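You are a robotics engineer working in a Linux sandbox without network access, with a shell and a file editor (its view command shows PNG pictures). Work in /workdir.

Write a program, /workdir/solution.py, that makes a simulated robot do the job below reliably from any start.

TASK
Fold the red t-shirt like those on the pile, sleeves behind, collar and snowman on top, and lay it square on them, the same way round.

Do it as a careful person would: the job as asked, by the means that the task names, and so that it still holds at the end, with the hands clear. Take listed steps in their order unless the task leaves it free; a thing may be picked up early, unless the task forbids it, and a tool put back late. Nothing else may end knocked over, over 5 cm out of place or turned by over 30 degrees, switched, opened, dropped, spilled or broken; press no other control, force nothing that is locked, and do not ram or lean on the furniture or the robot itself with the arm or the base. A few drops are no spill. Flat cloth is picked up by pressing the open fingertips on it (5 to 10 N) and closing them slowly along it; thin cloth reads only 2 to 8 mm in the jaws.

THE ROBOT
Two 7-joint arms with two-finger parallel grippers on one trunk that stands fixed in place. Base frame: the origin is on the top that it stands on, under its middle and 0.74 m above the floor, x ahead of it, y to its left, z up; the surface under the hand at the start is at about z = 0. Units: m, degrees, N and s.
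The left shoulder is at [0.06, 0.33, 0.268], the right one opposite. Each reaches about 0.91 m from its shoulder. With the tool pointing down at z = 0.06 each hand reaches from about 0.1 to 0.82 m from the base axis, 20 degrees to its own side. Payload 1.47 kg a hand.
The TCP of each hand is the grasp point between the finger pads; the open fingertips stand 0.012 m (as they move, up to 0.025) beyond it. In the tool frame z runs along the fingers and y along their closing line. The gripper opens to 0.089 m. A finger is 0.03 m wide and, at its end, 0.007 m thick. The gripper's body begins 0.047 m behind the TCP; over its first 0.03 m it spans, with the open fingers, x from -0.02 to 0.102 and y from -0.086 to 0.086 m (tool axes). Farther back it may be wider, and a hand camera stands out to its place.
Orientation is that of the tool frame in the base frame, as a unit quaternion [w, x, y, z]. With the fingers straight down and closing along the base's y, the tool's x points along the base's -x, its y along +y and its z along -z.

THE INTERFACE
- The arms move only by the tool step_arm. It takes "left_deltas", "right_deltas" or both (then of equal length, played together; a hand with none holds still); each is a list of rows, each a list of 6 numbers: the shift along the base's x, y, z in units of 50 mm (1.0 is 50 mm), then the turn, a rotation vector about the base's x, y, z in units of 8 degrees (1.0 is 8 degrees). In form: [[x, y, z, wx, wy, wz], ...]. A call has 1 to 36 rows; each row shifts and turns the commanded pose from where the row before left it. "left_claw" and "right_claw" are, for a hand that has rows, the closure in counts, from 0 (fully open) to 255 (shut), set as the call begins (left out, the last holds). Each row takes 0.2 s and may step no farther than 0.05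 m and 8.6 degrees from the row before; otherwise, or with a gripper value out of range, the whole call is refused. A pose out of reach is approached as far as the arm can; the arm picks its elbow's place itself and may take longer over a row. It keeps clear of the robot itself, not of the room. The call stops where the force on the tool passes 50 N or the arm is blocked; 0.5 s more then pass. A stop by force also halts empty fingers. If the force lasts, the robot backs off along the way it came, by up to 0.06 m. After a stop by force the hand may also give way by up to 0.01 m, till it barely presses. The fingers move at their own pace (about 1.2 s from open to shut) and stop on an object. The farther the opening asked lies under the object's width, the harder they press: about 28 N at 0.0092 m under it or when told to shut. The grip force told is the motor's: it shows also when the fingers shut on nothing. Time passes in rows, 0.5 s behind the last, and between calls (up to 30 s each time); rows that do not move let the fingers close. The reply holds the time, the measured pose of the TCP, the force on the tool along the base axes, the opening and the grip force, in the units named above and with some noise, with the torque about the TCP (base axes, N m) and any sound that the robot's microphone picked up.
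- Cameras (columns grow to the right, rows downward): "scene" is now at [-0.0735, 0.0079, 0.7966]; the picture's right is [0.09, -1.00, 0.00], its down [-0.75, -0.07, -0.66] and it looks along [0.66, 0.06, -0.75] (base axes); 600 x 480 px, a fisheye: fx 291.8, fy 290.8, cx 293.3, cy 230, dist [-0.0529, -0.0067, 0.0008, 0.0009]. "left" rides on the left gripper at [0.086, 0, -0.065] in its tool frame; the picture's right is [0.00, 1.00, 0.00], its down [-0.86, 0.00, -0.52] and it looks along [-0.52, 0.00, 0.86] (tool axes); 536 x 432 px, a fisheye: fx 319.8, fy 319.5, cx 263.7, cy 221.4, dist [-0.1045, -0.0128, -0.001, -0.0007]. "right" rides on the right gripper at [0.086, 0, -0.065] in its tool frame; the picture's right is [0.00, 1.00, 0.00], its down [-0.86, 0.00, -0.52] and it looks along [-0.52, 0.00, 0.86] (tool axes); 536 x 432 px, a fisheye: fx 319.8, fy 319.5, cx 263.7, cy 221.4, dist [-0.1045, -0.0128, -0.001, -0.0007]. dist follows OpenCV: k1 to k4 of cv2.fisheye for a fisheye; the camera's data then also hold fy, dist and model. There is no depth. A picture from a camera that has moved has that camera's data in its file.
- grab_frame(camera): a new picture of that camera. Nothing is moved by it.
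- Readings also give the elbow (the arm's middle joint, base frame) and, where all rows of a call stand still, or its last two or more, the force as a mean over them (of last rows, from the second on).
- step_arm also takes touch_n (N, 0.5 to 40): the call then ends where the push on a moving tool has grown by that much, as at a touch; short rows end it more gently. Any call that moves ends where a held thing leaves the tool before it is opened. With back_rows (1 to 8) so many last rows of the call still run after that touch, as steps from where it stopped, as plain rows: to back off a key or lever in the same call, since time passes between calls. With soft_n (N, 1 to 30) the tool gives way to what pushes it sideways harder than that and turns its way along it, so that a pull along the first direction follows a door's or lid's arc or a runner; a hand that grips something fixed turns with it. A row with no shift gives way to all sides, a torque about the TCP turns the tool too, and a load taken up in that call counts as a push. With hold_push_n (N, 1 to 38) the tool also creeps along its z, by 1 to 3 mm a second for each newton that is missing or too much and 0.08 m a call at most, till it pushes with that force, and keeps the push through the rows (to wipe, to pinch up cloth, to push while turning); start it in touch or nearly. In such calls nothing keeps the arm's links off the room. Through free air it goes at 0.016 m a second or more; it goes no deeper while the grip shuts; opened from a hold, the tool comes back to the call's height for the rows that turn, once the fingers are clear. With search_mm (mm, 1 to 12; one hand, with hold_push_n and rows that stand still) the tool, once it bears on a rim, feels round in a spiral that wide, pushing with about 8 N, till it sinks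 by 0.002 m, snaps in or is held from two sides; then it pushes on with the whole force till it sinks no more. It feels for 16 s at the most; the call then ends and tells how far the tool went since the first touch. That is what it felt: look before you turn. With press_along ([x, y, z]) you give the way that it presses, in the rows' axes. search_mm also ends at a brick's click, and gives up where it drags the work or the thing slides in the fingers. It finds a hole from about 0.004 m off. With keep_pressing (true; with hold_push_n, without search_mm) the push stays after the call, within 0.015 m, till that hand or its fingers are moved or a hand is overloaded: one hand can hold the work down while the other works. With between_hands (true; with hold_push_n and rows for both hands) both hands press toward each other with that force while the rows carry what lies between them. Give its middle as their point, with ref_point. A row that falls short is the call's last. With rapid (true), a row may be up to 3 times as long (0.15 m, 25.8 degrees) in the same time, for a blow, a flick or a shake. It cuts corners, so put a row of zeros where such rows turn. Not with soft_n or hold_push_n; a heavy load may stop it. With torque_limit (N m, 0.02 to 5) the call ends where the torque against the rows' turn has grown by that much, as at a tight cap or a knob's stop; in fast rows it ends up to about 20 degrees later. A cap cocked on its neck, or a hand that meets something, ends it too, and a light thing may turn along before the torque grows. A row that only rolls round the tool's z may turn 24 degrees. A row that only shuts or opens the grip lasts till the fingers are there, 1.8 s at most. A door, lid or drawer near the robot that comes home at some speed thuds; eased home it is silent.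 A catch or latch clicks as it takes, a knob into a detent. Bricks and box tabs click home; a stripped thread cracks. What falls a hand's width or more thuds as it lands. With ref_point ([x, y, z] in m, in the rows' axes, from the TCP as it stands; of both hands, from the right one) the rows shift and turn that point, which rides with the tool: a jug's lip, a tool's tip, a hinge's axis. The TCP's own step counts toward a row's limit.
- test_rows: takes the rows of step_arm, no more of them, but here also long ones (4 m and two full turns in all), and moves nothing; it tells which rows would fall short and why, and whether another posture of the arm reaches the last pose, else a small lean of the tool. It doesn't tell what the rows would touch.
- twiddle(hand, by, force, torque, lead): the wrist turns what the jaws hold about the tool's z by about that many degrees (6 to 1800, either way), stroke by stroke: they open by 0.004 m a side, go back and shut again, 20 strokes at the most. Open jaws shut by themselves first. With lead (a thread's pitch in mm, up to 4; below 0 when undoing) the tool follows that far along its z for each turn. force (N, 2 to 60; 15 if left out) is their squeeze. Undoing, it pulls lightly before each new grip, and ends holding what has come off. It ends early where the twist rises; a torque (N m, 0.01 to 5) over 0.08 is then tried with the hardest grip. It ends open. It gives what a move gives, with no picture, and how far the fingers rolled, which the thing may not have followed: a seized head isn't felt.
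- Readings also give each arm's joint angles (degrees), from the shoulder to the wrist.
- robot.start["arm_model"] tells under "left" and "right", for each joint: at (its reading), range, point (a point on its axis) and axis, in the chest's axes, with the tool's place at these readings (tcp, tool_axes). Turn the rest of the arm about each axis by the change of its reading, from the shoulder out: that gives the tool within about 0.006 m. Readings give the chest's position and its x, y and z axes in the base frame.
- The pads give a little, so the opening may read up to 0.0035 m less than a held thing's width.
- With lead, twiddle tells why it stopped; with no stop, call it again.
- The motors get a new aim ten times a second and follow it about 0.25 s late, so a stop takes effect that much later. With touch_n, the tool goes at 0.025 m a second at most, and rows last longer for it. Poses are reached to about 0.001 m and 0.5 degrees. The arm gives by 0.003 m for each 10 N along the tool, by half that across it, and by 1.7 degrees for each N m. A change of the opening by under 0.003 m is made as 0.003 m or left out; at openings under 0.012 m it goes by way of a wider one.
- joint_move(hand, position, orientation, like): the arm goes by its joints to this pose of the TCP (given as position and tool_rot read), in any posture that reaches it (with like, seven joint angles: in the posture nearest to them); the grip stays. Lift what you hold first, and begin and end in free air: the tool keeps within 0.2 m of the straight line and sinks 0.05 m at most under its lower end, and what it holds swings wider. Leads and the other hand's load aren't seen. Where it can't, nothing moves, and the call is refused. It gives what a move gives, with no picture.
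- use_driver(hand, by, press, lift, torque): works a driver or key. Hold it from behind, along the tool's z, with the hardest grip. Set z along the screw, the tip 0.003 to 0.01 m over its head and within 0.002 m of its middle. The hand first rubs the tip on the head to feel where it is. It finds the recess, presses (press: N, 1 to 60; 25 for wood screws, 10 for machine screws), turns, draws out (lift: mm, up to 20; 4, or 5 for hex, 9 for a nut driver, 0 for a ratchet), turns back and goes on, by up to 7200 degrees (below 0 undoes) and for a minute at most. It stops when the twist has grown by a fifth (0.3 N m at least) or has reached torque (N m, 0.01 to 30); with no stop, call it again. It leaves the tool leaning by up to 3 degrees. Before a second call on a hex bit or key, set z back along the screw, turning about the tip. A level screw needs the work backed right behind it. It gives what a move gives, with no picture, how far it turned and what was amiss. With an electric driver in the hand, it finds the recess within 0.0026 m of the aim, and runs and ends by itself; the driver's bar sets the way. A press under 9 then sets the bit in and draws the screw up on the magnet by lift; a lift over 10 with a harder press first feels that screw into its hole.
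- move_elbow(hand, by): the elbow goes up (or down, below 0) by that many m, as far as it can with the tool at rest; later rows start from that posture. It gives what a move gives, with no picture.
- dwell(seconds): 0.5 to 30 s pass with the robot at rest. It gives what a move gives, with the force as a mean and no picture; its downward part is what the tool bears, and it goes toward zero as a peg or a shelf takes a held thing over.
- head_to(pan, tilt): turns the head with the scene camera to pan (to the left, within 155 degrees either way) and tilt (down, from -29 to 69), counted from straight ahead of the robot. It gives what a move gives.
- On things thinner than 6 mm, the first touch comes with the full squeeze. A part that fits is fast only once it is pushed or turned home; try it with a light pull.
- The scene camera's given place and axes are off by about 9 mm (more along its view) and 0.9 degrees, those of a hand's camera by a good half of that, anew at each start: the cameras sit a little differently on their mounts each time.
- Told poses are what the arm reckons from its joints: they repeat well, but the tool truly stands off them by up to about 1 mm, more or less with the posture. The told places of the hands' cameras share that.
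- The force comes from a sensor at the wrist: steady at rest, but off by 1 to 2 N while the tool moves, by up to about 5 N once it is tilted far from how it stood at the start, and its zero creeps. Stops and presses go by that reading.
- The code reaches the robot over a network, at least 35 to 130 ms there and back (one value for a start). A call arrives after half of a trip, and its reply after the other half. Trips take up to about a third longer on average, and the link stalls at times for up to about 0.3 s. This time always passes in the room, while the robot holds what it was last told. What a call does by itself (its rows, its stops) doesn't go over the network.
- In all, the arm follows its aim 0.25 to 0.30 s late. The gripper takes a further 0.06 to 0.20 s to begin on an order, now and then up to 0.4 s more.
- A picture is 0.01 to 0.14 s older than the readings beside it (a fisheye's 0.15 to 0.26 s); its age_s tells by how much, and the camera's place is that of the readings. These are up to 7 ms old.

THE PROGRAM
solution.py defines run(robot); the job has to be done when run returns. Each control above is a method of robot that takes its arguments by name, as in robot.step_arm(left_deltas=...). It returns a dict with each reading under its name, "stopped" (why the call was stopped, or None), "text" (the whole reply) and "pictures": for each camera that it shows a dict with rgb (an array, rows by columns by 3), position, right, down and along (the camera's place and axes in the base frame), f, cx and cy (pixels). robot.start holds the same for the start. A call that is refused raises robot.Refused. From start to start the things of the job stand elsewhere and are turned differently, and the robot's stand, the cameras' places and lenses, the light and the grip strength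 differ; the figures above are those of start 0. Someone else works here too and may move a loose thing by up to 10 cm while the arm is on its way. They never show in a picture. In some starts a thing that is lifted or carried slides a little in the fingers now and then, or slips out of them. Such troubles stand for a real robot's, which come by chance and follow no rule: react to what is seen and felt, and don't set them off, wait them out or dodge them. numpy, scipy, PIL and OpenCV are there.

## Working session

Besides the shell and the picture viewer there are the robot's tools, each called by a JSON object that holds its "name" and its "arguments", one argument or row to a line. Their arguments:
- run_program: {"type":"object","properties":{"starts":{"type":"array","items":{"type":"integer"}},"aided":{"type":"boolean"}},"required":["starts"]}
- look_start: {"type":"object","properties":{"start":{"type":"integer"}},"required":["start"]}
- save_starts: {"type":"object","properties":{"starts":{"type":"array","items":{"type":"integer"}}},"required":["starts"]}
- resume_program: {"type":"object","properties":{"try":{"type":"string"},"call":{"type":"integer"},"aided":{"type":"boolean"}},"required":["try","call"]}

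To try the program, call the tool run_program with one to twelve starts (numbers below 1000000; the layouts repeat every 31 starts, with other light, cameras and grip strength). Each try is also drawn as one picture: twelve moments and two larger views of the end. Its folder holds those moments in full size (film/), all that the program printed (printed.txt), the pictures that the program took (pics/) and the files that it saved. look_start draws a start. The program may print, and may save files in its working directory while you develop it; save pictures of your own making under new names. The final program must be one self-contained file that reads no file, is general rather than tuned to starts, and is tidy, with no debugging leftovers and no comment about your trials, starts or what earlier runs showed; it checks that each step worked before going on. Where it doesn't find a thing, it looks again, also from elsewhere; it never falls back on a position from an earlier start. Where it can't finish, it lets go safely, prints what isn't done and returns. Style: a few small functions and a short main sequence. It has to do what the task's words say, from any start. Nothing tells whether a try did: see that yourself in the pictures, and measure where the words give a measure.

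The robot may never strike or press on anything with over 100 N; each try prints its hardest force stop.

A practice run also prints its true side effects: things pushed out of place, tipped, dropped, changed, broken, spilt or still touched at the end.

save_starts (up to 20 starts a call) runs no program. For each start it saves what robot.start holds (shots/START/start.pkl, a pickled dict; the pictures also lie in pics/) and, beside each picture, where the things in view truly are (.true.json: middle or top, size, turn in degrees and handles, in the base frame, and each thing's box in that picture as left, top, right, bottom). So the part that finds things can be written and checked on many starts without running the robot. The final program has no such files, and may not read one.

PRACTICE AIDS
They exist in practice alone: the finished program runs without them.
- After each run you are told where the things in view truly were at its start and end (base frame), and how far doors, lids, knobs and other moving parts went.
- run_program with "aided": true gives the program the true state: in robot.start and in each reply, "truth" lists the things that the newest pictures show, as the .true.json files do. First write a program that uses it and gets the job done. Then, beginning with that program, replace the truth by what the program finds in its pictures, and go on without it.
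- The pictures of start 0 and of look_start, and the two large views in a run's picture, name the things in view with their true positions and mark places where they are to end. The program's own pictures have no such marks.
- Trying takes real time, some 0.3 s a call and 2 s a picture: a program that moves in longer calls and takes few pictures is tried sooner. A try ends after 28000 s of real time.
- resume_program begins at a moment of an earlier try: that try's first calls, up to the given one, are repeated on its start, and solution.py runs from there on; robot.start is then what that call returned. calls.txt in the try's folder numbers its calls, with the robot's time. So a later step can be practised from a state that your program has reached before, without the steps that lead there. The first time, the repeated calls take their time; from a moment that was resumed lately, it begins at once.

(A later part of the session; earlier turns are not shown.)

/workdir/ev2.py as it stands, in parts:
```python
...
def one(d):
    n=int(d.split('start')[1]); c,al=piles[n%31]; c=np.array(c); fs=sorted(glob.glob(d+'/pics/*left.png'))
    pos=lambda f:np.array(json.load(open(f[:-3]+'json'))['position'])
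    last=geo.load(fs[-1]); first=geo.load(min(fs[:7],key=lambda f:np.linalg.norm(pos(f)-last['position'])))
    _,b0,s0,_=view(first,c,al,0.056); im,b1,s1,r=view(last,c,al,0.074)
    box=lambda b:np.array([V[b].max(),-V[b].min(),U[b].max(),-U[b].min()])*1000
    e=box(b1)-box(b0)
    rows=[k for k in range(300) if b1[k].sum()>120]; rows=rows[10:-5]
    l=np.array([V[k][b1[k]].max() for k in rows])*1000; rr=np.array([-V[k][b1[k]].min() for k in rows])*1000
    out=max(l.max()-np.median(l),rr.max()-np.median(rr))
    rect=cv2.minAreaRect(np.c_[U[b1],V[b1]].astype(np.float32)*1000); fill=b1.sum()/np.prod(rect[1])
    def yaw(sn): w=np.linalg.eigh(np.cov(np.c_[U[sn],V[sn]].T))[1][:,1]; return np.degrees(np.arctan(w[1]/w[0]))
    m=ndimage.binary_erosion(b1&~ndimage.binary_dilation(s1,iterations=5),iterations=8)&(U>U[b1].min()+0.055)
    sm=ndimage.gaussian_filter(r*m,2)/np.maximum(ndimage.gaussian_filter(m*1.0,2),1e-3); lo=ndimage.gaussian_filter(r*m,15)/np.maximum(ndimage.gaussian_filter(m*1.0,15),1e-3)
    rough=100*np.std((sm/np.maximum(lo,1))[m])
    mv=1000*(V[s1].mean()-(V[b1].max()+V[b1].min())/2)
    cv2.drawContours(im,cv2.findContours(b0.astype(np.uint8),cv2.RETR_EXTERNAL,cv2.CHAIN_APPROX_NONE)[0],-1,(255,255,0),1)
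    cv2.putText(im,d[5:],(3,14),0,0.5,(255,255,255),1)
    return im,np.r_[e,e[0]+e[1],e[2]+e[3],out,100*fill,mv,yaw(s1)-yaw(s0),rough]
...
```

View /workdir/tmp/e.png

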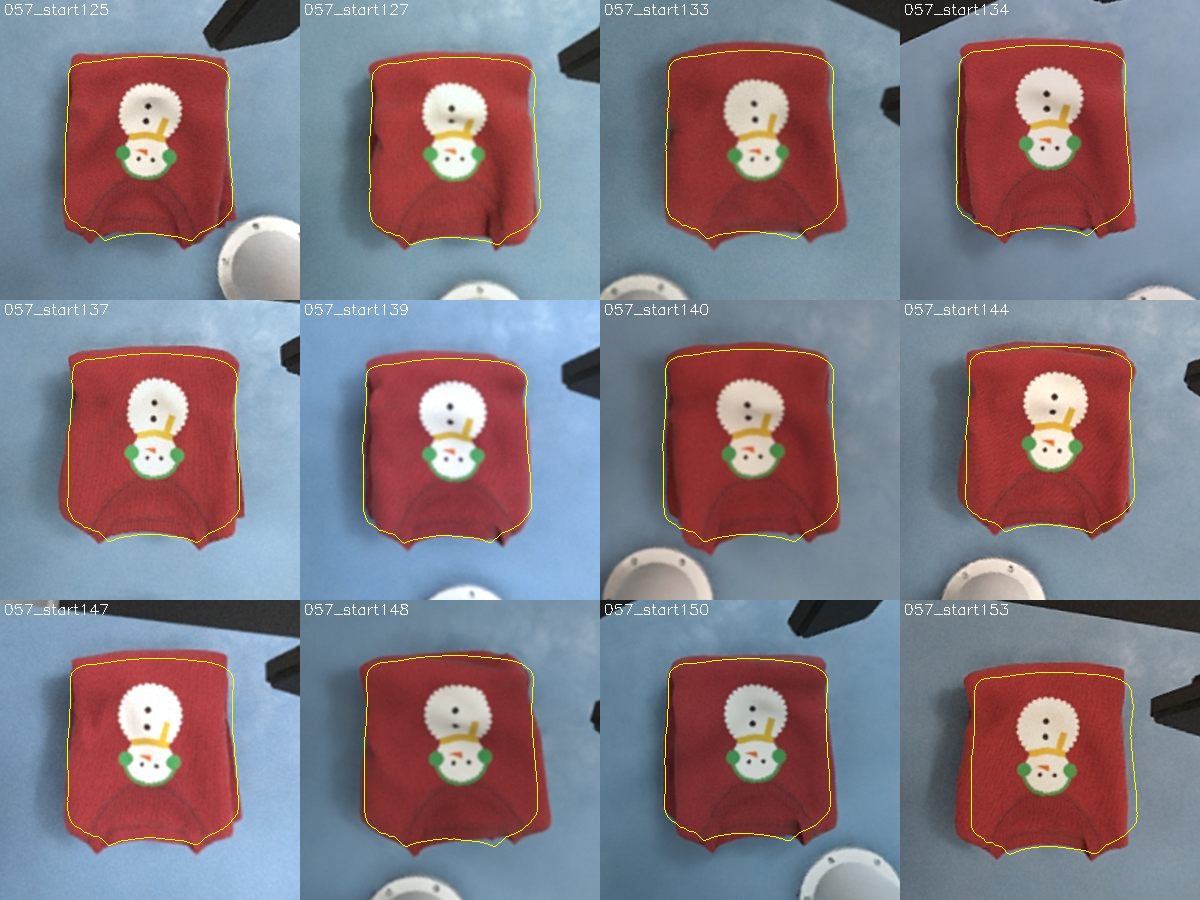

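{"name": "run_program", "arguments": {
  "starts": [310,343,376,408,440,472,504,538,570,603,637,669]
}}

```text
start 310: the program ran to its end; ended at 132 s after 72 calls; force stops 0; side effects: none; picture: runs/058_start310/film.png
truly, at the start (base frame, m): red t-shirt middle [0.255, -0.03, 0.002], its own corners (two of the hem, then the upper outer ends) [[0.473, -0.163, 0.002], [0.446, 0.137, 0.003], [0.134, 0.19, 0.003], [0.174, -0.269, 0.003]], the middle of its top edge [0.076, -0.046, 0.002], 100% lying open; folded red t-shirt middle [0.268, 0.35, 0.051], turned 76.0 degrees; folded red t-shirt middle [0.272, 0.357, 0.03], turned 78.0 degrees; folded red t-shirt middle [0.266, 0.352, 0.01], turned 75.0 degrees; yarn peg middle [0.253, -0.52, 0.065], turned 90.0 degrees; yarn peg middle [0.197, -0.52, 0.065], turned 90.0 degrees; yarn peg middle [0.253, -0.575, 0.065], turned 90.0 degrees; yarn peg middle [0.197, -0.575, 0.065], turned 90.0 degrees
truly, at the end (base frame, m): red t-shirt middle [0.281, 0.349, 0.074], its own corners (two of the hem, then the upper outer ends) [[0.183, 0.346, 0.07], [0.196, 0.387, 0.07], [0.238, 0.36, 0.066], [0.263, 0.415, 0.074]], the middle of its top edge [0.185, 0.365, 0.071], 27% lying open; folded red t-shirt middle [0.268, 0.35, 0.051], turned 77.0 degrees; yarn peg middle [0.253, -0.52, 0.065], turned 90.0 degrees; folded red t-shirt middle [0.273, 0.357, 0.03], turned 78.0 degrees; yarn peg middle [0.197, -0.52, 0.065], turned 90.0 degrees; folded red t-shirt middle [0.266, 0.352, 0.01], turned 75.0 degrees; yarn peg middle [0.253, -0.575, 0.065], turned 90.0 degrees; yarn peg middle [0.197, -0.575, 0.065], turned 90.0 degrees; peg block middle [0.225, -0.59, 0.015], turned 90.0 degrees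; swift arm middle [0.37, -0.63, 0.008], turned 90.0 degrees
Done: the shirt lies folded on the pile.

start 343: the program ran to its end; ended at 132 s after 72 calls; force stops 0; side effects: none; picture: runs/058_start343/film.png
truly, at the start (base frame, m): red t-shirt middle [0.255, -0.03, 0.002], its own corners (two of the hem, then the upper outer ends) [[0.473, -0.163, 0.002], [0.446, 0.137, 0.003], [0.134, 0.19, 0.003], [0.174, -0.269, 0.003]], the middle of its top edge [0.076, -0.046, 0.002], 100% lying open; folded red t-shirt middle [0.281, 0.327, 0.051], turned 79.0 degrees; folded red t-shirt middle [0.284, 0.334, 0.03], turned 80.0 degrees; yarn peg middle [0.253, -0.52, 0.065], turned 90.0 degrees; folded red t-shirt middle [0.278, 0.329, 0.01], turned 78.0 degrees; yarn peg middle [0.197, -0.52, 0.065], turned 90.0 degrees; yarn peg middle [0.253, -0.575, 0.065], turned 90.0 degrees; yarn peg middle [0.197, -0.575, 0.065], turned 90.0 degrees
truly, at the end (base frame, m): red t-shirt middle [0.296, 0.331, 0.074], its own corners (two of the hem, then the upper outer ends) [[0.195, 0.322, 0.077], [0.211, 0.381, 0.072], [0.246, 0.336, 0.068], [0.284, 0.39, 0.084]], the middle of its top edge [0.203, 0.345, 0.077], 26% lying open; folded red t-shirt middle [0.281, 0.327, 0.051], turned 79.0 degrees; yarn peg middle [0.253, -0.52, 0.065], turned 90.0 degrees; folded red t-shirt middle [0.284, 0.334, 0.03], turned 80.0 degrees; yarn peg middle [0.197, -0.52, 0.065], turned 90.0 degrees; folded red t-shirt middle [0.278, 0.329, 0.01], turned 78.0 degrees; yarn peg middle [0.253, -0.575, 0.065], turned 90.0 degrees; yarn peg middle [0.197, -0.575, 0.065], turned 90.0 degrees; peg block middle [0.225, -0.59, 0.015], turned 90.0 degrees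; swift arm middle [0.37, -0.63, 0.008], turned 90.0 degrees
Done: the shirt lies folded on the pile.

start 376: the program ran to its end; ended at 132 s after 72 calls; force stops 0; side effects: none; picture: runs/058_start376/film.png
truly, at the start (base frame, m): red t-shirt middle [0.255, -0.03, 0.002], its own corners (two of the hem, then the upper outer ends) [[0.473, -0.163, 0.002], [0.446, 0.137, 0.003], [0.134, 0.19, 0.003], [0.175, -0.269, 0.003]], the middle of its top edge [0.076, -0.046, 0.002], 100% lying open; folded red t-shirt middle [0.309, 0.38, 0.051], turned 96.0 degrees; yarn peg middle [0.253, -0.52, 0.065], turned 90.0 degrees; folded red t-shirt middle [0.309, 0.384, 0.03], turned 97.0 degrees
truly, at the end (base frame, m): red t-shirt middle [0.322, 0.384, 0.074], its own corners (two of the hem, then the upper outer ends) [[0.229, 0.342, 0.073], [0.225, 0.393, 0.072], [0.266, 0.381, 0.068], [0.283, 0.427, 0.075]], the middle of its top edge [0.232, 0.371, 0.076], 27% lying open; folded red t-shirt middle [0.309, 0.38, 0.051], turned 96.0 degrees; yarn peg middle [0.253, -0.52, 0.065], turned 90.0 degrees; folded red t-shirt middle [0.309, 0.384, 0.03], turned 97.0 degrees; yarn peg middle [0.197, -0.52, 0.065], turned 90.0 degrees; folded red t-shirt middle [0.304, 0.377, 0.01], turned 94.0 degrees; yarn peg middle [0.253, -0.575, 0.065], turned 90.0 degrees; yarn peg middle [0.197, -0.575, 0.065], turned 90.0 degrees; peg block middle [0.225, -0.59, 0.015], turned 90.0 degrees; swift arm middle [0.37, -0.63, 0.008], turned 90.0 degrees
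Done: the shirt lies folded on the pile.

start 408: the program ran to its end; ended at 125 s after 72 calls; force stops 0; side effects: none; picture: runs/058_start408/film.png
truly, at the start (base frame, m): red t-shirt middle [0.255, -0.03, 0.002], its own corners (two of the hem, then the upper outer ends) [[0.473, -0.163, 0.002], [0.446, 0.137, 0.003], [0.134, 0.19, 0.003], [0.175, -0.269, 0.003]], the middle of its top edge [0.076, -0.046, 0.002], 100% lying open; folded red t-shirt middle [0.314, 0.307, 0.051], turned 64.0 degrees; folded red t-shirt middle [0.322, 0.313, 0.03], turned 65.0 degrees; folded red t-shirt middle [0.315, 0.31, 0.01], turned 62.0 degrees; yarn peg middle [0.253, -0.52, 0.065], turned 90.0 degrees; swift arm middle [0.37, -0.63, 0.008], turned 90.0 degrees; yarn peg middle [0.253, -0.575, 0.065], turned 90.0 degrees
truly, at the end (base frame, m): red t-shirt middle [0.327, 0.3, 0.074], its own corners (two of the hem, then the upper outer ends) [[0.231, 0.321, 0.068], [0.248, 0.369, 0.071], [0.292, 0.252, 0.076], [0.321, 0.366, 0.079]], the middle of its top edge [0.239, 0.335, 0.069], 25% lying open; folded red t-shirt middle [0.314, 0.307, 0.051], turned 64.0 degrees; yarn peg middle [0.253, -0.52, 0.065], turned 90.0 degrees; folded red t-shirt middle [0.322, 0.313, 0.03], turned 65.0 degrees; yarn peg middle [0.197, -0.52, 0.065], turned 90.0 degrees; folded red t-shirt middle [0.315, 0.31, 0.01], turned 62.0 degrees; yarn peg middle [0.253, -0.575, 0.065], turned 90.0 degrees; yarn peg middle [0.197, -0.575, 0.065], turned 90.0 degrees; peg block middle [0.225, -0.59, 0.015], turned 90.0 degrees; swift arm middle [0.37, -0.63, 0.008], turned 90.0 degrees
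Done: the shirt lies folded on the pile.

start 440: the program ran to its end; ended at 142 s after 84 calls; force stops 0; side effects: none; picture: runs/058_start440/film.png
truly, at the start (base frame, m): red t-shirt middle [0.255, -0.03, 0.002], its own corners (two of the hem, then the upper outer ends) [[0.473, -0.163, 0.002], [0.446, 0.137, 0.003], [0.134, 0.19, 0.003], [0.174, -0.269, 0.003]], the middle of its top edge [0.076, -0.046, 0.002], 100% lying open; folded red t-shirt middle [0.364, 0.334, 0.051], turned 88.0 degrees; folded red t-shirt middle [0.365, 0.341, 0.03], turned 89.0 degrees; yarn peg middle [0.253, -0.52, 0.065], turned 90.0 degrees; folded red t-shirt middle [0.36, 0.335, 0.01], turned 86.0 degrees; yarn peg middle [0.197, -0.52, 0.065], turned 90.0 degrees; yarn peg middle [0.253, -0.575, 0.065], turned 90.0 degrees
truly, at the end (base frame, m): red t-shirt middle [0.375, 0.337, 0.073], its own corners (two of the hem, then the upper outer ends) [[0.274, 0.317, 0.067], [0.278, 0.362, 0.07], [0.365, 0.279, 0.075], [0.348, 0.403, 0.085]], the middle of its top edge [0.281, 0.346, 0.069], 25% lying open; folded red t-shirt middle [0.364, 0.334, 0.051], turned 88.0 degrees; yarn peg middle [0.253, -0.52, 0.065], turned 90.0 degrees; folded red t-shirt middle [0.365, 0.341, 0.03], turned 89.0 degrees; yarn peg middle [0.197, -0.52, 0.065], turned 90.0 degrees; folded red t-shirt middle [0.36, 0.335, 0.01], turned 86.0 degrees; yarn peg middle [0.253, -0.575, 0.065], turned 90.0 degrees; yarn peg middle [0.197, -0.575, 0.065], turned 90.0 degrees; peg block middle [0.225, -0.59, 0.015], turned 90.0 degrees; swift arm middle [0.37, -0.63, 0.008], turned 90.0 degrees
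Done: the shirt lies folded on the pile.

start 472: the program ran to its end; ended at 130 s after 72 calls; force stops 0; side effects: none; picture: runs/058_start472/film.png
truly, at the start (base frame, m): red t-shirt middle [0.255, -0.03, 0.002], its own corners (two of the hem, then the upper outer ends) [[0.473, -0.163, 0.002], [0.446, 0.137, 0.003], [0.134, 0.19, 0.003], [0.174, -0.269, 0.003]], the middle of its top edge [0.076, -0.046, 0.002], 100% lying open; folded red t-shirt middle [0.322, 0.289, 0.051], turned 83.0 degrees; folded red t-shirt middle [0.325, 0.296, 0.03], turned 84.0 degrees; folded red t-shirt middle [0.319, 0.29, 0.01], turned 81.0 degrees; yarn peg middle [0.253, -0.52, 0.065], turned 90.0 degrees; yarn peg middle [0.197, -0.52, 0.065], turned 90.0 degrees
truly, at the end (base frame, m): red t-shirt middle [0.331, 0.289, 0.076], its own corners (two of the hem, then the upper outer ends) [[0.235, 0.285, 0.073], [0.254, 0.313, 0.081], [0.282, 0.271, 0.073], [0.288, 0.339, 0.089]], the middle of its top edge [0.233, 0.295, 0.076], 27% lying open; folded red t-shirt middle [0.322, 0.289, 0.051], turned 83.0 degrees; yarn peg middle [0.253, -0.52, 0.065], turned 90.0 degrees; folded red t-shirt middle [0.325, 0.296, 0.03], turned 84.0 degrees; yarn peg middle [0.197, -0.52, 0.065], turned 90.0 degrees; folded red t-shirt middle [0.319, 0.29, 0.01], turned 81.0 degrees; yarn peg middle [0.253, -0.575, 0.065], turned 90.0 degrees; yarn peg middle [0.197, -0.575, 0.065], turned 90.0 degrees; peg block middle [0.225, -0.59, 0.015], turned 90.0 degrees; swift arm middle [0.37, -0.63, 0.008], turned 90.0 degrees
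Done: the shirt lies folded on the pile.

start 504: the program ran to its end; ended at 128 s after 72 calls; force stops 0; side effects: none; picture: runs/058_start504/film.png
truly, at the start (base frame, m): red t-shirt middle [0.255, -0.03, 0.002], its own corners (two of the hem, then the upper outer ends) [[0.473, -0.163, 0.002], [0.446, 0.137, 0.003], [0.134, 0.19, 0.003], [0.174, -0.269, 0.003]], the middle of its top edge [0.076, -0.046, 0.002], 100% lying open; folded red t-shirt middle [0.293, 0.384, 0.051], turned 88.0 degrees; folded red t-shirt middle [0.293, 0.391, 0.03], turned 89.0 degrees; folded red t-shirt middle [0.288, 0.385, 0.01], turned 87.0 degrees; yarn peg middle [0.253, -0.52, 0.065], turned 90.0 degrees; yarn peg middle [0.197, -0.52, 0.065], turned 90.0 degrees; yarn peg middle [0.253, -0.575, 0.065], turned 90.0 degrees
truly, at the end (base frame, m): red t-shirt middle [0.307, 0.383, 0.076], its own corners (two of the hem, then the upper outer ends) [[0.22, 0.368, 0.068], [0.214, 0.399, 0.072], [0.282, 0.333, 0.077], [0.271, 0.44, 0.077]], the middle of its top edge [0.212, 0.374, 0.079], 24% lying open; folded red t-shirt middle [0.293, 0.384, 0.051], turned 88.0 degrees; yarn peg middle [0.253, -0.52, 0.065], turned 90.0 degrees; folded red t-shirt middle [0.293, 0.391, 0.03], turned 89.0 degrees; yarn peg middle [0.197, -0.52, 0.065], turned 90.0 degrees; folded red t-shirt middle [0.288, 0.385, 0.01], turned 87.0 degrees; yarn peg middle [0.253, -0.575, 0.065], turned 90.0 degrees; yarn peg middle [0.197, -0.575, 0.065], turned 90.0 degrees; peg block middle [0.225, -0.59, 0.015], turned 90.0 degrees; swift arm middle [0.37, -0.63, 0.008], turned 90.0 degrees
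Done: the shirt lies folded on the pile.

start 538: the program ran to its end; ended at 142 s after 84 calls; force stops 0; side effects: none; picture: runs/058_start538/film.png
truly, at the start (base frame, m): red t-shirt middle [0.255, -0.03, 0.002], its own corners (two of the hem, then the upper outer ends) [[0.473, -0.163, 0.002], [0.446, 0.137, 0.003], [0.134, 0.19, 0.003], [0.174, -0.269, 0.003]], the middle of its top edge [0.076, -0.046, 0.002], 100% lying open; folded red t-shirt middle [0.315, 0.356, 0.051], turned 89.0 degrees; folded red t-shirt middle [0.316, 0.363, 0.03], turned 90.0 degrees; folded red t-shirt middle [0.311, 0.357, 0.01], turned 88.0 degrees; yarn peg middle [0.253, -0.52, 0.065], turned 90.0 degrees; yarn peg middle [0.197, -0.52, 0.065], turned 90.0 degrees; yarn peg middle [0.253, -0.575, 0.065], turned 90.0 degrees
truly, at the end (base frame, m): red t-shirt middle [0.328, 0.355, 0.072], its own corners (two of the hem, then the upper outer ends) [[0.224, 0.326, 0.065], [0.231, 0.384, 0.07], [0.315, 0.297, 0.075], [0.296, 0.414, 0.082]], the middle of its top edge [0.23, 0.35, 0.068], 26% lying open; folded red t-shirt middle [0.315, 0.356, 0.051], turned 89.0 degrees; yarn peg middle [0.253, -0.52, 0.065], turned 90.0 degrees; folded red t-shirt middle [0.316, 0.363, 0.03], turned 90.0 degrees; yarn peg middle [0.197, -0.52, 0.065], turned 90.0 degrees; folded red t-shirt middle [0.311, 0.357, 0.01], turned 88.0 degrees; yarn peg middle [0.253, -0.575, 0.065], turned 90.0 degrees; yarn peg middle [0.197, -0.575, 0.065], turned 90.0 degrees; peg block middle [0.225, -0.59, 0.015], turned 90.0 degrees; swift arm middle [0.37, -0.63, 0.008], turned 90.0 degrees
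Done: the shirt lies folded on the pile.

start 570: the program ran to its end; ended at 132 s after 72 calls; force stops 0; side effects: none; picture: runs/058_start570/film.png
truly, at the start (base frame, m): red t-shirt middle [0.255, -0.03, 0.002], its own corners (two of the hem, then the upper outer ends) [[0.473, -0.163, 0.002], [0.446, 0.137, 0.003], [0.134, 0.19, 0.003], [0.175, -0.269, 0.003]], the middle of its top edge [0.076, -0.046, 0.002], 100% lying open; folded red t-shirt middle [0.369, 0.286, 0.051], turned 94.0 degrees; folded red t-shirt middle [0.369, 0.29, 0.03], turned 95.0 degrees; folded red t-shirt middle [0.363, 0.285, 0.01], turned 93.0 degrees; yarn peg middle [0.253, -0.52, 0.065], turned 90.0 degrees
truly, at the end (base frame, m): red t-shirt middle [0.381, 0.285, 0.074], its own corners (two of the hem, then the upper outer ends) [[0.288, 0.269, 0.072], [0.284, 0.302, 0.07], [0.367, 0.23, 0.076], [0.342, 0.338, 0.076]], the middle of its top edge [0.289, 0.259, 0.077], 24% lying open; folded red t-shirt middle [0.369, 0.286, 0.051], turned 94.0 degrees; yarn peg middle [0.253, -0.52, 0.065], turned 90.0 degrees; folded red t-shirt middle [0.369, 0.289, 0.03], turned 95.0 degrees; yarn peg middle [0.197, -0.52, 0.065], turned 90.0 degrees; folded red t-shirt middle [0.364, 0.284, 0.01], turned 93.0 degrees; yarn peg middle [0.253, -0.575, 0.065], turned 90.0 degrees; yarn peg middle [0.197, -0.575, 0.065], turned 90.0 degrees; peg block middle [0.225, -0.59, 0.015], turned 90.0 degrees; swift arm middle [0.37, -0.63, 0.008], turned 90.0 degrees
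Done: the shirt lies folded on the pile.

start 603: the program ran to its end; ended at 129 s after 72 calls; force stops 0; side effects: none; picture: runs/058_start603/film.png
truly, at the start (base frame, m): red t-shirt middle [0.255, -0.03, 0.002], its own corners (two of the hem, then the upper outer ends) [[0.473, -0.163, 0.002], [0.446, 0.137, 0.003], [0.134, 0.19, 0.003], [0.174, -0.269, 0.003]], the middle of its top edge [0.076, -0.046, 0.002], 100% lying open; folded red t-shirt middle [0.354, 0.3, 0.051], turned 103.0 degrees; folded red t-shirt middle [0.354, 0.303, 0.03], turned 104.0 degrees; folded red t-shirt middle [0.35, 0.296, 0.01], turned 101.0 degrees; yarn peg middle [0.253, -0.52, 0.065], turned 90.0 degrees; yarn peg middle [0.197, -0.52, 0.065], turned 90.0 degrees; yarn peg middle [0.253, -0.575, 0.065], turned 90.0 degrees; yarn peg middle [0.197, -0.575, 0.065], turned 90.0 degrees
truly, at the end (base frame, m): red t-shirt middle [0.37, 0.304, 0.075], its own corners (two of the hem, then the upper outer ends) [[0.287, 0.266, 0.075], [0.275, 0.293, 0.071], [0.363, 0.243, 0.077], [0.323, 0.356, 0.076]], the middle of its top edge [0.274, 0.281, 0.074], 26% lying open; folded red t-shirt middle [0.354, 0.3, 0.051], turned 103.0 degrees; yarn peg middle [0.253, -0.52, 0.065], turned 90.0 degrees; folded red t-shirt middle [0.354, 0.303, 0.03], turned 104.0 degrees; yarn peg middle [0.197, -0.52, 0.065], turned 90.0 degrees; folded red t-shirt middle [0.35, 0.296, 0.01], turned 101.0 degrees; yarn peg middle [0.253, -0.575, 0.065], turned 90.0 degrees; yarn peg middle [0.197, -0.575, 0.065], turned 90.0 degrees; peg block middle [0.225, -0.59, 0.015], turned 90.0 degrees; swift arm middle [0.37, -0.63, 0.008], turned 90.0 degrees
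Done: the shirt lies folded on the pile.

start 637: the program ran to its end; ended at 132 s after 72 calls; force stops 0; side effects: none; picture: runs/058_start637/film.png
truly, at the start (base frame, m): red t-shirt middle [0.255, -0.03, 0.002], its own corners (two of the hem, then the upper outer ends) [[0.473, -0.163, 0.002], [0.446, 0.137, 0.003], [0.134, 0.19, 0.003], [0.175, -0.269, 0.003]], the middle of its top edge [0.076, -0.046, 0.002], 100% lying open; folded red t-shirt middle [0.307, 0.351, 0.051], turned 73.0 degrees; yarn peg middle [0.253, -0.52, 0.065], turned 90.0 degrees; folded red t-shirt middle [0.312, 0.358, 0.03], turned 74.0 degrees; folded red t-shirt middle [0.306, 0.354, 0.01], turned 72.0 degrees; swift arm middle [0.37, -0.63, 0.008], turned 90.0 degrees; yarn peg middle [0.253, -0.575, 0.065], turned 90.0 degrees; yarn peg middle [0.197, -0.52, 0.065], turned 90.0 degrees; yarn peg middle [0.197, -0.575, 0.065], turned 90.0 degrees
truly, at the end (base frame, m): red t-shirt middle [0.317, 0.351, 0.074], its own corners (two of the hem, then the upper outer ends) [[0.213, 0.35, 0.065], [0.237, 0.409, 0.069], [0.271, 0.342, 0.069], [0.291, 0.41, 0.077]], the middle of its top edge [0.223, 0.365, 0.069], 26% lying open; folded red t-shirt middle [0.307, 0.351, 0.051], turned 73.0 degrees; yarn peg middle [0.253, -0.52, 0.065], turned 90.0 degrees; folded red t-shirt middle [0.312, 0.358, 0.03], turned 74.0 degrees; yarn peg middle [0.197, -0.52, 0.065], turned 90.0 degrees; folded red t-shirt middle [0.306, 0.354, 0.01], turned 72.0 degrees; yarn peg middle [0.253, -0.575, 0.065], turned 90.0 degrees; yarn peg middle [0.197, -0.575, 0.065], turned 90.0 degrees; peg block middle [0.225, -0.59, 0.015], turned 90.0 degrees; swift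 arm middle [0.37, -0.63, 0.008], turned 90.0 degrees
Done: the shirt lies folded on the pile.

start 669: the program ran to its end; ended at 126 s after 72 calls; force stops 0; side effects: none; picture: runs/058_start669/film.png
truly, at the start (base frame, m): red t-shirt middle [0.255, -0.03, 0.002], its own corners (two of the hem, then the upper outer ends) [[0.473, -0.163, 0.002], [0.446, 0.137, 0.003], [0.134, 0.19, 0.003], [0.174, -0.269, 0.003]], the middle of its top edge [0.076, -0.046, 0.002], 100% lying open; folded red t-shirt middle [0.348, 0.279, 0.051], turned 80.0 degrees; folded red t-shirt middle [0.351, 0.286, 0.03], turned 81.0 degrees; folded red t-shirt middle [0.345, 0.281, 0.01], turned 78.0 degrees; yarn peg middle [0.253, -0.52, 0.065], turned 90.0 degrees; yarn peg middle [0.197, -0.52, 0.065], turned 90.0 degrees
truly, at the end (base frame, m): red t-shirt middle [0.359, 0.285, 0.076], its own corners (two of the hem, then the upper outer ends) [[0.256, 0.275, 0.072], [0.275, 0.318, 0.075], [0.311, 0.266, 0.081], [0.357, 0.339, 0.076]], the middle of its top edge [0.269, 0.31, 0.075], 26% lying open; folded red t-shirt middle [0.348, 0.279, 0.051], turned 80.0 degrees; yarn peg middle [0.253, -0.52, 0.065], turned 90.0 degrees; folded red t-shirt middle [0.351, 0.286, 0.03], turned 81.0 degrees; yarn peg middle [0.197, -0.52, 0.065], turned 90.0 degrees; folded red t-shirt middle [0.345, 0.281, 0.01], turned 78.0 degrees; yarn peg middle [0.253, -0.575, 0.065], turned 90.0 degrees; yarn peg middle [0.197, -0.575, 0.065], turned 90.0 degrees; peg block middle [0.225, -0.59, 0.015], turned 90.0 degrees; swift arm middle [0.37, -0.63, 0.008], turned 90.0 degrees
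Done: the shirt lies folded on the pile.
```

```bash
cd /workdir && sed -i 's/min(fs\[:7\],key/min(fs[:9],key/' ev2.py && python3 ev2.py -q 057 && python3 ev2.py 058
```

```text
        left right fold collar dW dL stick fill motif yaw rough
057 mean 2.0 2.6 5.7 7.3 4.6 12.9 7.2 88.4 -2.9 -1.0 3.9 | sd 4.1 4.7 2.1 2.3 6.3 2.9 2.4 1.5 3.1 3.1 0.8 | stick>15: 0 >12: 1 max edge 12
        left right fold collar dW dL stick fill motif yaw rough
058_310 -1 1 9 12 0 21 6 87 -7 -1 4.5
058_343 6 -4 10 2 2 12 7 89 -8 -2 3.3
058_376 17 4 7 2 21 9 15 85 -16 -4 3.5
058_408 -1 6 7 4 5 11 6 88 -2 2 5.9
058_440 -3 2 -1 7 -1 6 11 88 2 -6 5.3
058_472 6 8 3 11 14 14 7 86 -9 1 3.2
058_504 -2 2 4 8 0 12 4 89 -7 7 6.7
058_538 -3 3 8 11 0 19 5 89 -3 0 4.0
058_570 -2 9 0 9 7 9 8 87 -6 4 6.3
058_603 -2 0 5 4 -2 9 5 91 0 -1 3.2
058_637 4 9 1 8 13 9 6 87 -9 2 4.3
058_669 14 1 4 11 15 15 14 87 -8 -5 3.3
058 mean 2.8 3.4 4.8 7.4 6.2 12.2 7.7 87.6 -6.2 -0.4 4.5 | sd 6.5 3.8 3.4 3.5 7.4 4.2 3.4 1.5 4.4 3.6 1.2 | stick>15: 0 >12: 2 max edge 17
```

View /workdir/tmp/e.png

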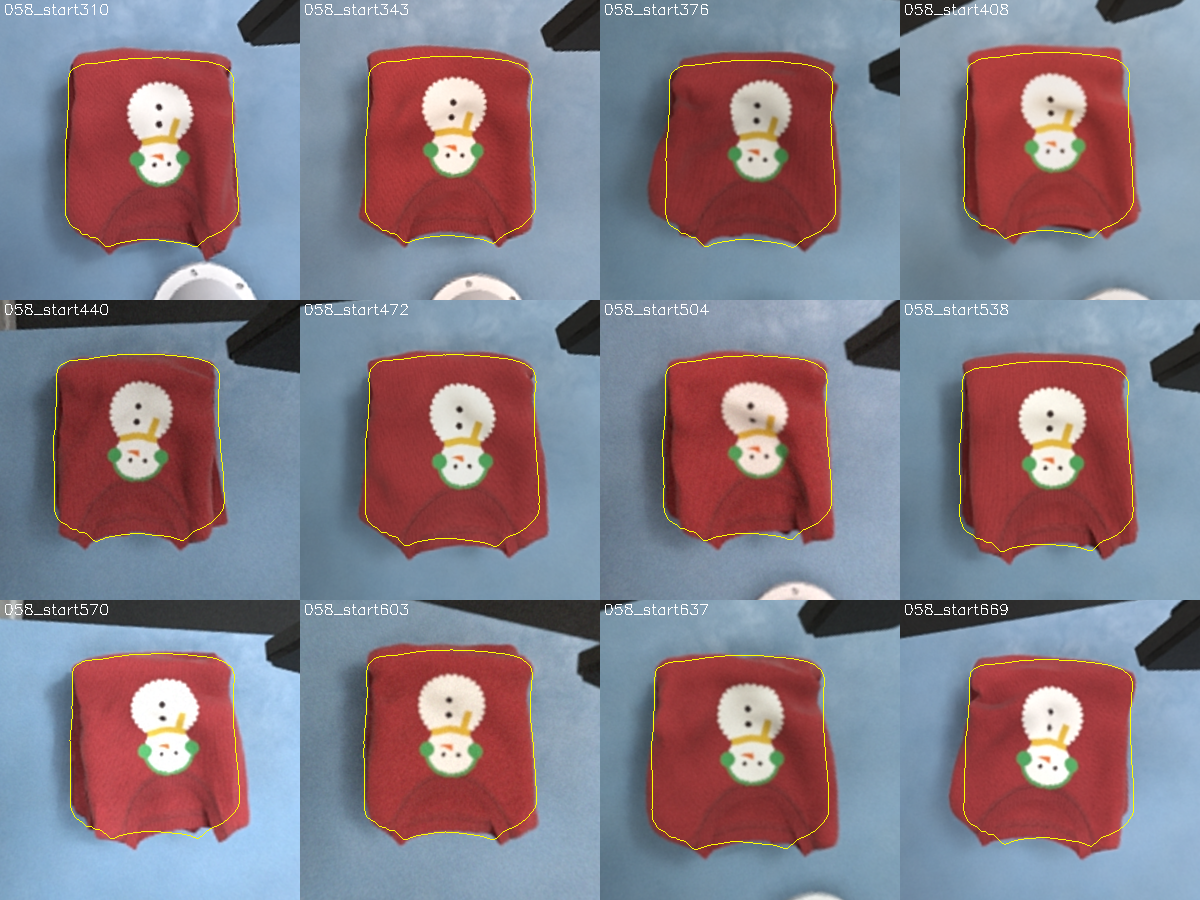

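{"name": "run_program", "arguments": {
  "starts": [931,946,949,951,952,954,955,957,958,960]
}}

```text
start 931: the program ran to its end; ended at 126 s after 72 calls; force stops 0; side effects: none; picture: runs/059_start931/film.png
truly, at the start (base frame, m): red t-shirt middle [0.255, 0.02, 0.002], its own corners (two of the hem, then the upper outer ends) [[0.473, -0.113, 0.002], [0.446, 0.187, 0.003], [0.134, 0.24, 0.003], [0.174, -0.219, 0.003]], the middle of its top edge [0.076, 0.004, 0.002], 100% lying open; folded red t-shirt middle [0.25, 0.424, 0.051], turned 70.0 degrees; folded red t-shirt middle [0.256, 0.431, 0.03], turned 71.0 degrees; folded red t-shirt middle [0.25, 0.427, 0.01], turned 68.0 degrees
truly, at the end (base frame, m): red t-shirt middle [0.263, 0.424, 0.075], its own corners (two of the hem, then the upper outer ends) [[0.165, 0.433, 0.067], [0.195, 0.483, 0.07], [0.213, 0.425, 0.07], [0.243, 0.485, 0.084]], the middle of its top edge [0.166, 0.453, 0.067], 27% lying open; yarn peg middle [0.253, -0.47, 0.065], turned 90.0 degrees; folded red t-shirt middle [0.25, 0.424, 0.051], turned 70.0 degrees; yarn peg middle [0.197, -0.47, 0.065], turned 90.0 degrees; yarn peg middle [0.253, -0.525, 0.065], turned 90.0 degrees; folded red t-shirt middle [0.256, 0.431, 0.03], turned 71.0 degrees; yarn peg middle [0.197, -0.525, 0.065], turned 90.0 degrees; folded red t-shirt middle [0.25, 0.427, 0.01], turned 68.0 degrees; peg block middle [0.225, -0.54, 0.015], turned 90.0 degrees; swift arm middle [0.37, -0.58, 0.008], turned 90.0 degrees
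Done: the shirt lies folded on the pile.

start 946: the program ran to its end; ended at 129 s after 72 calls; force stops 0; side effects: none; picture: runs/059_start946/film.png
truly, at the start (base frame, m): red t-shirt middle [0.255, -0.03, 0.002], its own corners (two of the hem, then the upper outer ends) [[0.473, -0.163, 0.002], [0.446, 0.137, 0.003], [0.134, 0.19, 0.003], [0.174, -0.269, 0.003]], the middle of its top edge [0.076, -0.046, 0.002], 100% lying open; folded red t-shirt middle [0.276, 0.336, 0.051], turned 121.0 degrees; folded red t-shirt middle [0.275, 0.346, 0.03], turned 122.0 degrees; folded red t-shirt middle [0.274, 0.337, 0.01], turned 120.0 degrees; yarn peg middle [0.253, -0.52, 0.065], turned 90.0 degrees; yarn peg middle [0.197, -0.52, 0.065], turned 90.0 degrees; yarn peg middle [0.253, -0.575, 0.065], turned 90.0 degrees
truly, at the end (base frame, m): red t-shirt middle [0.285, 0.344, 0.073], its own corners (two of the hem, then the upper outer ends) [[0.224, 0.257, 0.067], [0.173, 0.33, 0.068], [0.291, 0.297, 0.071], [0.241, 0.378, 0.074]], the middle of its top edge [0.206, 0.292, 0.067], 27% lying open; folded red t-shirt middle [0.276, 0.336, 0.051], turned 121.0 degrees; yarn peg middle [0.253, -0.52, 0.065], turned 90.0 degrees; folded red t-shirt middle [0.275, 0.346, 0.03], turned 122.0 degrees; yarn peg middle [0.197, -0.52, 0.065], turned 90.0 degrees; folded red t-shirt middle [0.274, 0.337, 0.01], turned 120.0 degrees; yarn peg middle [0.253, -0.575, 0.065], turned 90.0 degrees; yarn peg middle [0.197, -0.575, 0.065], turned 90.0 degrees; peg block middle [0.225, -0.59, 0.015], turned 90.0 degrees; swift arm middle [0.37, -0.63, 0.008], turned 90.0 degrees
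Done: the shirt lies folded on the pile.

start 949: the program ran to its end; ended at 131 s after 72 calls; force stops 0; side effects: none; picture: runs/059_start949/film.png
truly, at the start (base frame, m): red t-shirt middle [0.255, -0.03, 0.002], its own corners (two of the hem, then the upper outer ends) [[0.473, -0.163, 0.002], [0.446, 0.137, 0.003], [0.134, 0.19, 0.003], [0.174, -0.269, 0.003]], the middle of its top edge [0.076, -0.046, 0.002], 100% lying open; yarn peg middle [0.253, -0.52, 0.065], turned 90.0 degrees; folded red t-shirt middle [0.343, 0.379, 0.051], turned 87.0 degrees; folded red t-shirt middle [0.343, 0.386, 0.03], turned 88.0 degrees; yarn peg middle [0.197, -0.52, 0.065], turned 90.0 degrees; folded red t-shirt middle [0.338, 0.38, 0.01], turned 86.0 degrees; yarn peg middle [0.253, -0.575, 0.065], turned 90.0 degrees
truly, at the end (base frame, m): red t-shirt middle [0.352, 0.384, 0.073], its own corners (two of the hem, then the upper outer ends) [[0.262, 0.376, 0.07], [0.264, 0.416, 0.071], [0.311, 0.362, 0.07], [0.287, 0.422, 0.079]], the middle of its top edge [0.257, 0.391, 0.071], 28% lying open; folded red t-shirt middle [0.343, 0.379, 0.051], turned 87.0 degrees; yarn peg middle [0.253, -0.52, 0.065], turned 90.0 degrees; folded red t-shirt middle [0.343, 0.386, 0.03], turned 88.0 degrees; yarn peg middle [0.197, -0.52, 0.065], turned 90.0 degrees; folded red t-shirt middle [0.338, 0.38, 0.01], turned 86.0 degrees; yarn peg middle [0.253, -0.575, 0.065], turned 90.0 degrees; yarn peg middle [0.197, -0.575, 0.065], turned 90.0 degrees; peg block middle [0.225, -0.59, 0.015], turned 90.0 degrees; swift arm middle [0.37, -0.63, 0.008], turned 90.0 degrees
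Done: the shirt lies folded on the pile.

start 951: the program ran to its end; ended at 128 s after 72 calls; force stops 0; side effects: none; picture: runs/059_start951/film.png
truly, at the start (base frame, m): red t-shirt middle [0.255, -0.03, 0.002], its own corners (two of the hem, then the upper outer ends) [[0.473, -0.163, 0.002], [0.446, 0.137, 0.003], [0.134, 0.19, 0.003], [0.174, -0.269, 0.003]], the middle of its top edge [0.076, -0.046, 0.002], 100% lying open; folded red t-shirt middle [0.336, 0.277, 0.051], turned 91.0 degrees; folded red t-shirt middle [0.336, 0.282, 0.03], turned 92.0 degrees; folded red t-shirt middle [0.33, 0.277, 0.01], turned 90.0 degrees; yarn peg middle [0.253, -0.52, 0.065], turned 90.0 degrees; yarn peg middle [0.197, -0.52, 0.065], turned 90.0 degrees; yarn peg middle [0.253, -0.575, 0.065], turned 90.0 degrees
truly, at the end (base frame, m): red t-shirt middle [0.351, 0.278, 0.075], its own corners (two of the hem, then the upper outer ends) [[0.262, 0.26, 0.069], [0.252, 0.29, 0.068], [0.333, 0.223, 0.074], [0.311, 0.333, 0.091]], the middle of its top edge [0.251, 0.274, 0.071], 24% lying open; folded red t-shirt middle [0.336, 0.277, 0.051], turned 91.0 degrees; yarn peg middle [0.253, -0.52, 0.065], turned 90.0 degrees; folded red t-shirt middle [0.336, 0.282, 0.03], turned 92.0 degrees; yarn peg middle [0.197, -0.52, 0.065], turned 90.0 degrees; folded red t-shirt middle [0.33, 0.277, 0.01], turned 90.0 degrees; yarn peg middle [0.253, -0.575, 0.065], turned 90.0 degrees; yarn peg middle [0.197, -0.575, 0.065], turned 90.0 degrees; peg block middle [0.225, -0.59, 0.015], turned 90.0 degrees; swift arm middle [0.37, -0.63, 0.008], turned 90.0 degrees
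Done: the shirt lies folded on the pile.

start 952: the program ran to its end; ended at 132 s after 72 calls; force stops 0; side effects: none; picture: runs/059_start952/film.png
truly, at the start (base frame, m): red t-shirt middle [0.255, -0.03, 0.002], its own corners (two of the hem, then the upper outer ends) [[0.473, -0.163, 0.002], [0.446, 0.137, 0.003], [0.134, 0.19, 0.003], [0.174, -0.269, 0.003]], the middle of its top edge [0.076, -0.046, 0.002], 100% lying open; folded red t-shirt middle [0.322, 0.366, 0.051], turned 90.0 degrees; folded red t-shirt middle [0.322, 0.372, 0.03], turned 92.0 degrees; folded red t-shirt middle [0.317, 0.366, 0.01], turned 89.0 degrees; yarn peg middle [0.253, -0.52, 0.065], turned 90.0 degrees; yarn peg middle [0.197, -0.52, 0.065], turned 90.0 degrees; yarn peg middle [0.253, -0.575, 0.065], turned 90.0 degrees
truly, at the end (base frame, m): red t-shirt middle [0.338, 0.367, 0.077], its own corners (two of the hem, then the upper outer ends) [[0.253, 0.337, 0.068], [0.243, 0.39, 0.069], [0.318, 0.319, 0.083], [0.308, 0.427, 0.076]], the middle of its top edge [0.241, 0.368, 0.071], 24% lying open; folded red t-shirt middle [0.322, 0.366, 0.051], turned 90.0 degrees; yarn peg middle [0.253, -0.52, 0.065], turned 90.0 degrees; folded red t-shirt middle [0.322, 0.372, 0.03], turned 92.0 degrees; yarn peg middle [0.197, -0.52, 0.065], turned 90.0 degrees; folded red t-shirt middle [0.317, 0.366, 0.01], turned 89.0 degrees; yarn peg middle [0.253, -0.575, 0.065], turned 90.0 degrees; yarn peg middle [0.197, -0.575, 0.065], turned 90.0 degrees; peg block middle [0.225, -0.59, 0.015], turned 90.0 degrees; swift arm middle [0.37, -0.63, 0.008], turned 90.0 degrees
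Done: the shirt lies folded on the pile.

start 954: the program ran to its end; ended at 123 s after 72 calls; force stops 0; side effects: none; picture: runs/059_start954/film.png
truly, at the start (base frame, m): red t-shirt middle [0.255, -0.03, 0.002], its own corners (two of the hem, then the upper outer ends) [[0.473, -0.163, 0.002], [0.446, 0.137, 0.003], [0.134, 0.19, 0.003], [0.174, -0.269, 0.003]], the middle of its top edge [0.076, -0.046, 0.002], 100% lying open; yarn peg middle [0.253, -0.52, 0.065], turned 90.0 degrees; yarn peg middle [0.197, -0.52, 0.065], turned 90.0 degrees; folded red t-shirt middle [0.272, 0.386, 0.051], turned 115.0 degrees; yarn peg middle [0.253, -0.575, 0.065], turned 90.0 degrees; folded red t-shirt middle [0.272, 0.392, 0.03], turned 116.0 degrees; yarn peg middle [0.197, -0.575, 0.065], turned 90.0 degrees
truly, at the end (base frame, m): red t-shirt middle [0.284, 0.393, 0.074], its own corners (two of the hem, then the upper outer ends) [[0.214, 0.324, 0.065], [0.193, 0.376, 0.069], [0.264, 0.349, 0.07], [0.227, 0.428, 0.081]], the middle of its top edge [0.195, 0.344, 0.065], 27% lying open; folded red t-shirt middle [0.273, 0.386, 0.051], turned 115.0 degrees; yarn peg middle [0.253, -0.52, 0.065], turned 90.0 degrees; folded red t-shirt middle [0.272, 0.392, 0.03], turned 116.0 degrees; yarn peg middle [0.197, -0.52, 0.065], turned 90.0 degrees; folded red t-shirt middle [0.269, 0.383, 0.01], turned 114.0 degrees; yarn peg middle [0.253, -0.575, 0.065], turned 90.0 degrees; yarn peg middle [0.197, -0.575, 0.065], turned 90.0 degrees; peg block middle [0.225, -0.59, 0.015], turned 90.0 degrees; swift arm middle [0.37, -0.63, 0.008], turned 90.0 degrees
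Done: the shirt lies folded on the pile.

start 955: the program ran to its end; ended at 127 s after 72 calls; force stops 0; side effects: none; picture: runs/059_start955/film.png
truly, at the start (base frame, m): red t-shirt middle [0.255, -0.03, 0.002], its own corners (two of the hem, then the upper outer ends) [[0.473, -0.163, 0.002], [0.446, 0.137, 0.003], [0.134, 0.19, 0.003], [0.174, -0.269, 0.003]], the middle of its top edge [0.076, -0.046, 0.002], 100% lying open; folded red t-shirt middle [0.269, 0.375, 0.051], turned 92.0 degrees; folded red t-shirt middle [0.269, 0.38, 0.03], turned 93.0 degrees; yarn peg middle [0.253, -0.52, 0.065], turned 90.0 degrees; folded red t-shirt middle [0.263, 0.375, 0.01], turned 91.0 degrees; yarn peg middle [0.197, -0.52, 0.065], turned 90.0 degrees; yarn peg middle [0.253, -0.575, 0.065], turned 90.0 degrees
truly, at the end (base frame, m): red t-shirt middle [0.278, 0.38, 0.073], its own corners (two of the hem, then the upper outer ends) [[0.184, 0.36, 0.069], [0.184, 0.407, 0.07], [0.233, 0.371, 0.067], [0.22, 0.411, 0.073]], the middle of its top edge [0.186, 0.371, 0.071], 28% lying open; folded red t-shirt middle [0.269, 0.375, 0.051], turned 92.0 degrees; yarn peg middle [0.253, -0.52, 0.065], turned 90.0 degrees; folded red t-shirt middle [0.269, 0.38, 0.03], turned 93.0 degrees; yarn peg middle [0.197, -0.52, 0.065], turned 90.0 degrees; folded red t-shirt middle [0.263, 0.375, 0.01], turned 91.0 degrees; yarn peg middle [0.253, -0.575, 0.065], turned 90.0 degrees; yarn peg middle [0.197, -0.575, 0.065], turned 90.0 degrees; peg block middle [0.225, -0.59, 0.015], turned 90.0 degrees; swift arm middle [0.37, -0.63, 0.008], turned 90.0 degrees
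Done: the shirt lies folded on the pile.

start 957: the program ran to its end; ended at 147 s after 84 calls; force stops 0; side effects: none; picture: runs/059_start957/film.png
truly, at the start (base frame, m): red t-shirt middle [0.255, -0.03, 0.002], its own corners (two of the hem, then the upper outer ends) [[0.473, -0.163, 0.002], [0.446, 0.137, 0.003], [0.134, 0.19, 0.003], [0.174, -0.269, 0.003]], the middle of its top edge [0.076, -0.046, 0.002], 100% lying open; folded red t-shirt middle [0.33, 0.325, 0.051], turned 94.0 degrees; folded red t-shirt middle [0.33, 0.329, 0.03], turned 95.0 degrees; folded red t-shirt middle [0.325, 0.324, 0.01], turned 93.0 degrees; yarn peg middle [0.253, -0.52, 0.065], turned 90.0 degrees
truly, at the end (base frame, m): red t-shirt middle [0.337, 0.33, 0.074], its own corners (two of the hem, then the upper outer ends) [[0.249, 0.3, 0.068], [0.25, 0.367, 0.068], [0.292, 0.313, 0.071], [0.264, 0.35, 0.072]], the middle of its top edge [0.238, 0.325, 0.068], 28% lying open; folded red t-shirt middle [0.33, 0.325, 0.051], turned 94.0 degrees; yarn peg middle [0.253, -0.52, 0.065], turned 90.0 degrees; folded red t-shirt middle [0.33, 0.329, 0.03], turned 95.0 degrees; yarn peg middle [0.197, -0.52, 0.065], turned 90.0 degrees; folded red t-shirt middle [0.325, 0.324, 0.01], turned 93.0 degrees; yarn peg middle [0.253, -0.575, 0.065], turned 90.0 degrees; yarn peg middle [0.197, -0.575, 0.065], turned 90.0 degrees; peg block middle [0.225, -0.59, 0.015], turned 90.0 degrees; swift arm middle [0.37, -0.63, 0.008], turned 90.0 degrees
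Done: the shirt lies folded on the pile.

start 958: the program ran to its end; ended at 126 s after 72 calls; force stops 0; side effects: none; picture: runs/059_start958/film.png
truly, at the start (base frame, m): red t-shirt middle [0.255, -0.03, 0.002], its own corners (two of the hem, then the upper outer ends) [[0.473, -0.163, 0.002], [0.446, 0.137, 0.003], [0.134, 0.19, 0.003], [0.174, -0.269, 0.003]], the middle of its top edge [0.076, -0.046, 0.002], 100% lying open; folded red t-shirt middle [0.307, 0.342, 0.051], turned 100.0 degrees; folded red t-shirt middle [0.307, 0.346, 0.03], turned 101.0 degrees; yarn peg middle [0.253, -0.52, 0.065], turned 90.0 degrees; folded red t-shirt middle [0.303, 0.339, 0.01], turned 99.0 degrees; yarn peg middle [0.197, -0.52, 0.065], turned 90.0 degrees
truly, at the end (base frame, m): red t-shirt middle [0.319, 0.344, 0.074], its own corners (two of the hem, then the upper outer ends) [[0.236, 0.289, 0.071], [0.225, 0.356, 0.07], [0.269, 0.348, 0.067], [0.275, 0.381, 0.082]], the middle of its top edge [0.235, 0.303, 0.076], 27% lying open; folded red t-shirt middle [0.307, 0.342, 0.051], turned 100.0 degrees; yarn peg middle [0.253, -0.52, 0.065], turned 90.0 degrees; folded red t-shirt middle [0.307, 0.346, 0.03], turned 101.0 degrees; yarn peg middle [0.197, -0.52, 0.065], turned 90.0 degrees; folded red t-shirt middle [0.303, 0.339, 0.01], turned 99.0 degrees; yarn peg middle [0.253, -0.575, 0.065], turned 90.0 degrees; yarn peg middle [0.197, -0.575, 0.065], turned 90.0 degrees; peg block middle [0.225, -0.59, 0.015], turned 90.0 degrees; swift arm middle [0.37, -0.63, 0.008], turned 90.0 degrees
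Done: the shirt lies folded on the pile.

start 960: the program ran to its end; ended at 128 s after 72 calls; force stops 0; side effects: none; picture: runs/059_start960/film.png
truly, at the start (base frame, m): red t-shirt middle [0.255, -0.03, 0.002], its own corners (two of the hem, then the upper outer ends) [[0.473, -0.163, 0.002], [0.446, 0.137, 0.003], [0.134, 0.19, 0.003], [0.174, -0.269, 0.003]], the middle of its top edge [0.076, -0.046, 0.002], 100% lying open; folded red t-shirt middle [0.365, 0.293, 0.051], turned 92.0 degrees; folded red t-shirt middle [0.365, 0.298, 0.03], turned 93.0 degrees; folded red t-shirt middle [0.36, 0.293, 0.01], turned 90.0 degrees; yarn peg middle [0.253, -0.52, 0.065], turned 90.0 degrees; yarn peg middle [0.197, -0.52, 0.065], turned 90.0 degrees; yarn peg middle [0.253, -0.575, 0.065], turned 90.0 degrees; swift arm middle [0.37, -0.63, 0.008], turned 90.0 degrees
truly, at the end (base frame, m): red t-shirt middle [0.378, 0.289, 0.077], its own corners (two of the hem, then the upper outer ends) [[0.293, 0.267, 0.068], [0.283, 0.302, 0.07], [0.365, 0.229, 0.074], [0.334, 0.339, 0.085]], the middle of its top edge [0.282, 0.277, 0.074], 25% lying open; folded red t-shirt middle [0.365, 0.293, 0.051], turned 92.0 degrees; yarn peg middle [0.253, -0.52, 0.065], turned 90.0 degrees; folded red t-shirt middle [0.365, 0.298, 0.03], turned 93.0 degrees; yarn peg middle [0.197, -0.52, 0.065], turned 90.0 degrees; folded red t-shirt middle [0.36, 0.293, 0.01], turned 90.0 degrees; yarn peg middle [0.253, -0.575, 0.065], turned 90.0 degrees; yarn peg middle [0.197, -0.575, 0.065], turned 90.0 degrees; peg block middle [0.225, -0.59, 0.015], turned 90.0 degrees; swift arm middle [0.37, -0.63, 0.008], turned 90.0 degrees
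Done: the shirt lies folded on the pile.
```

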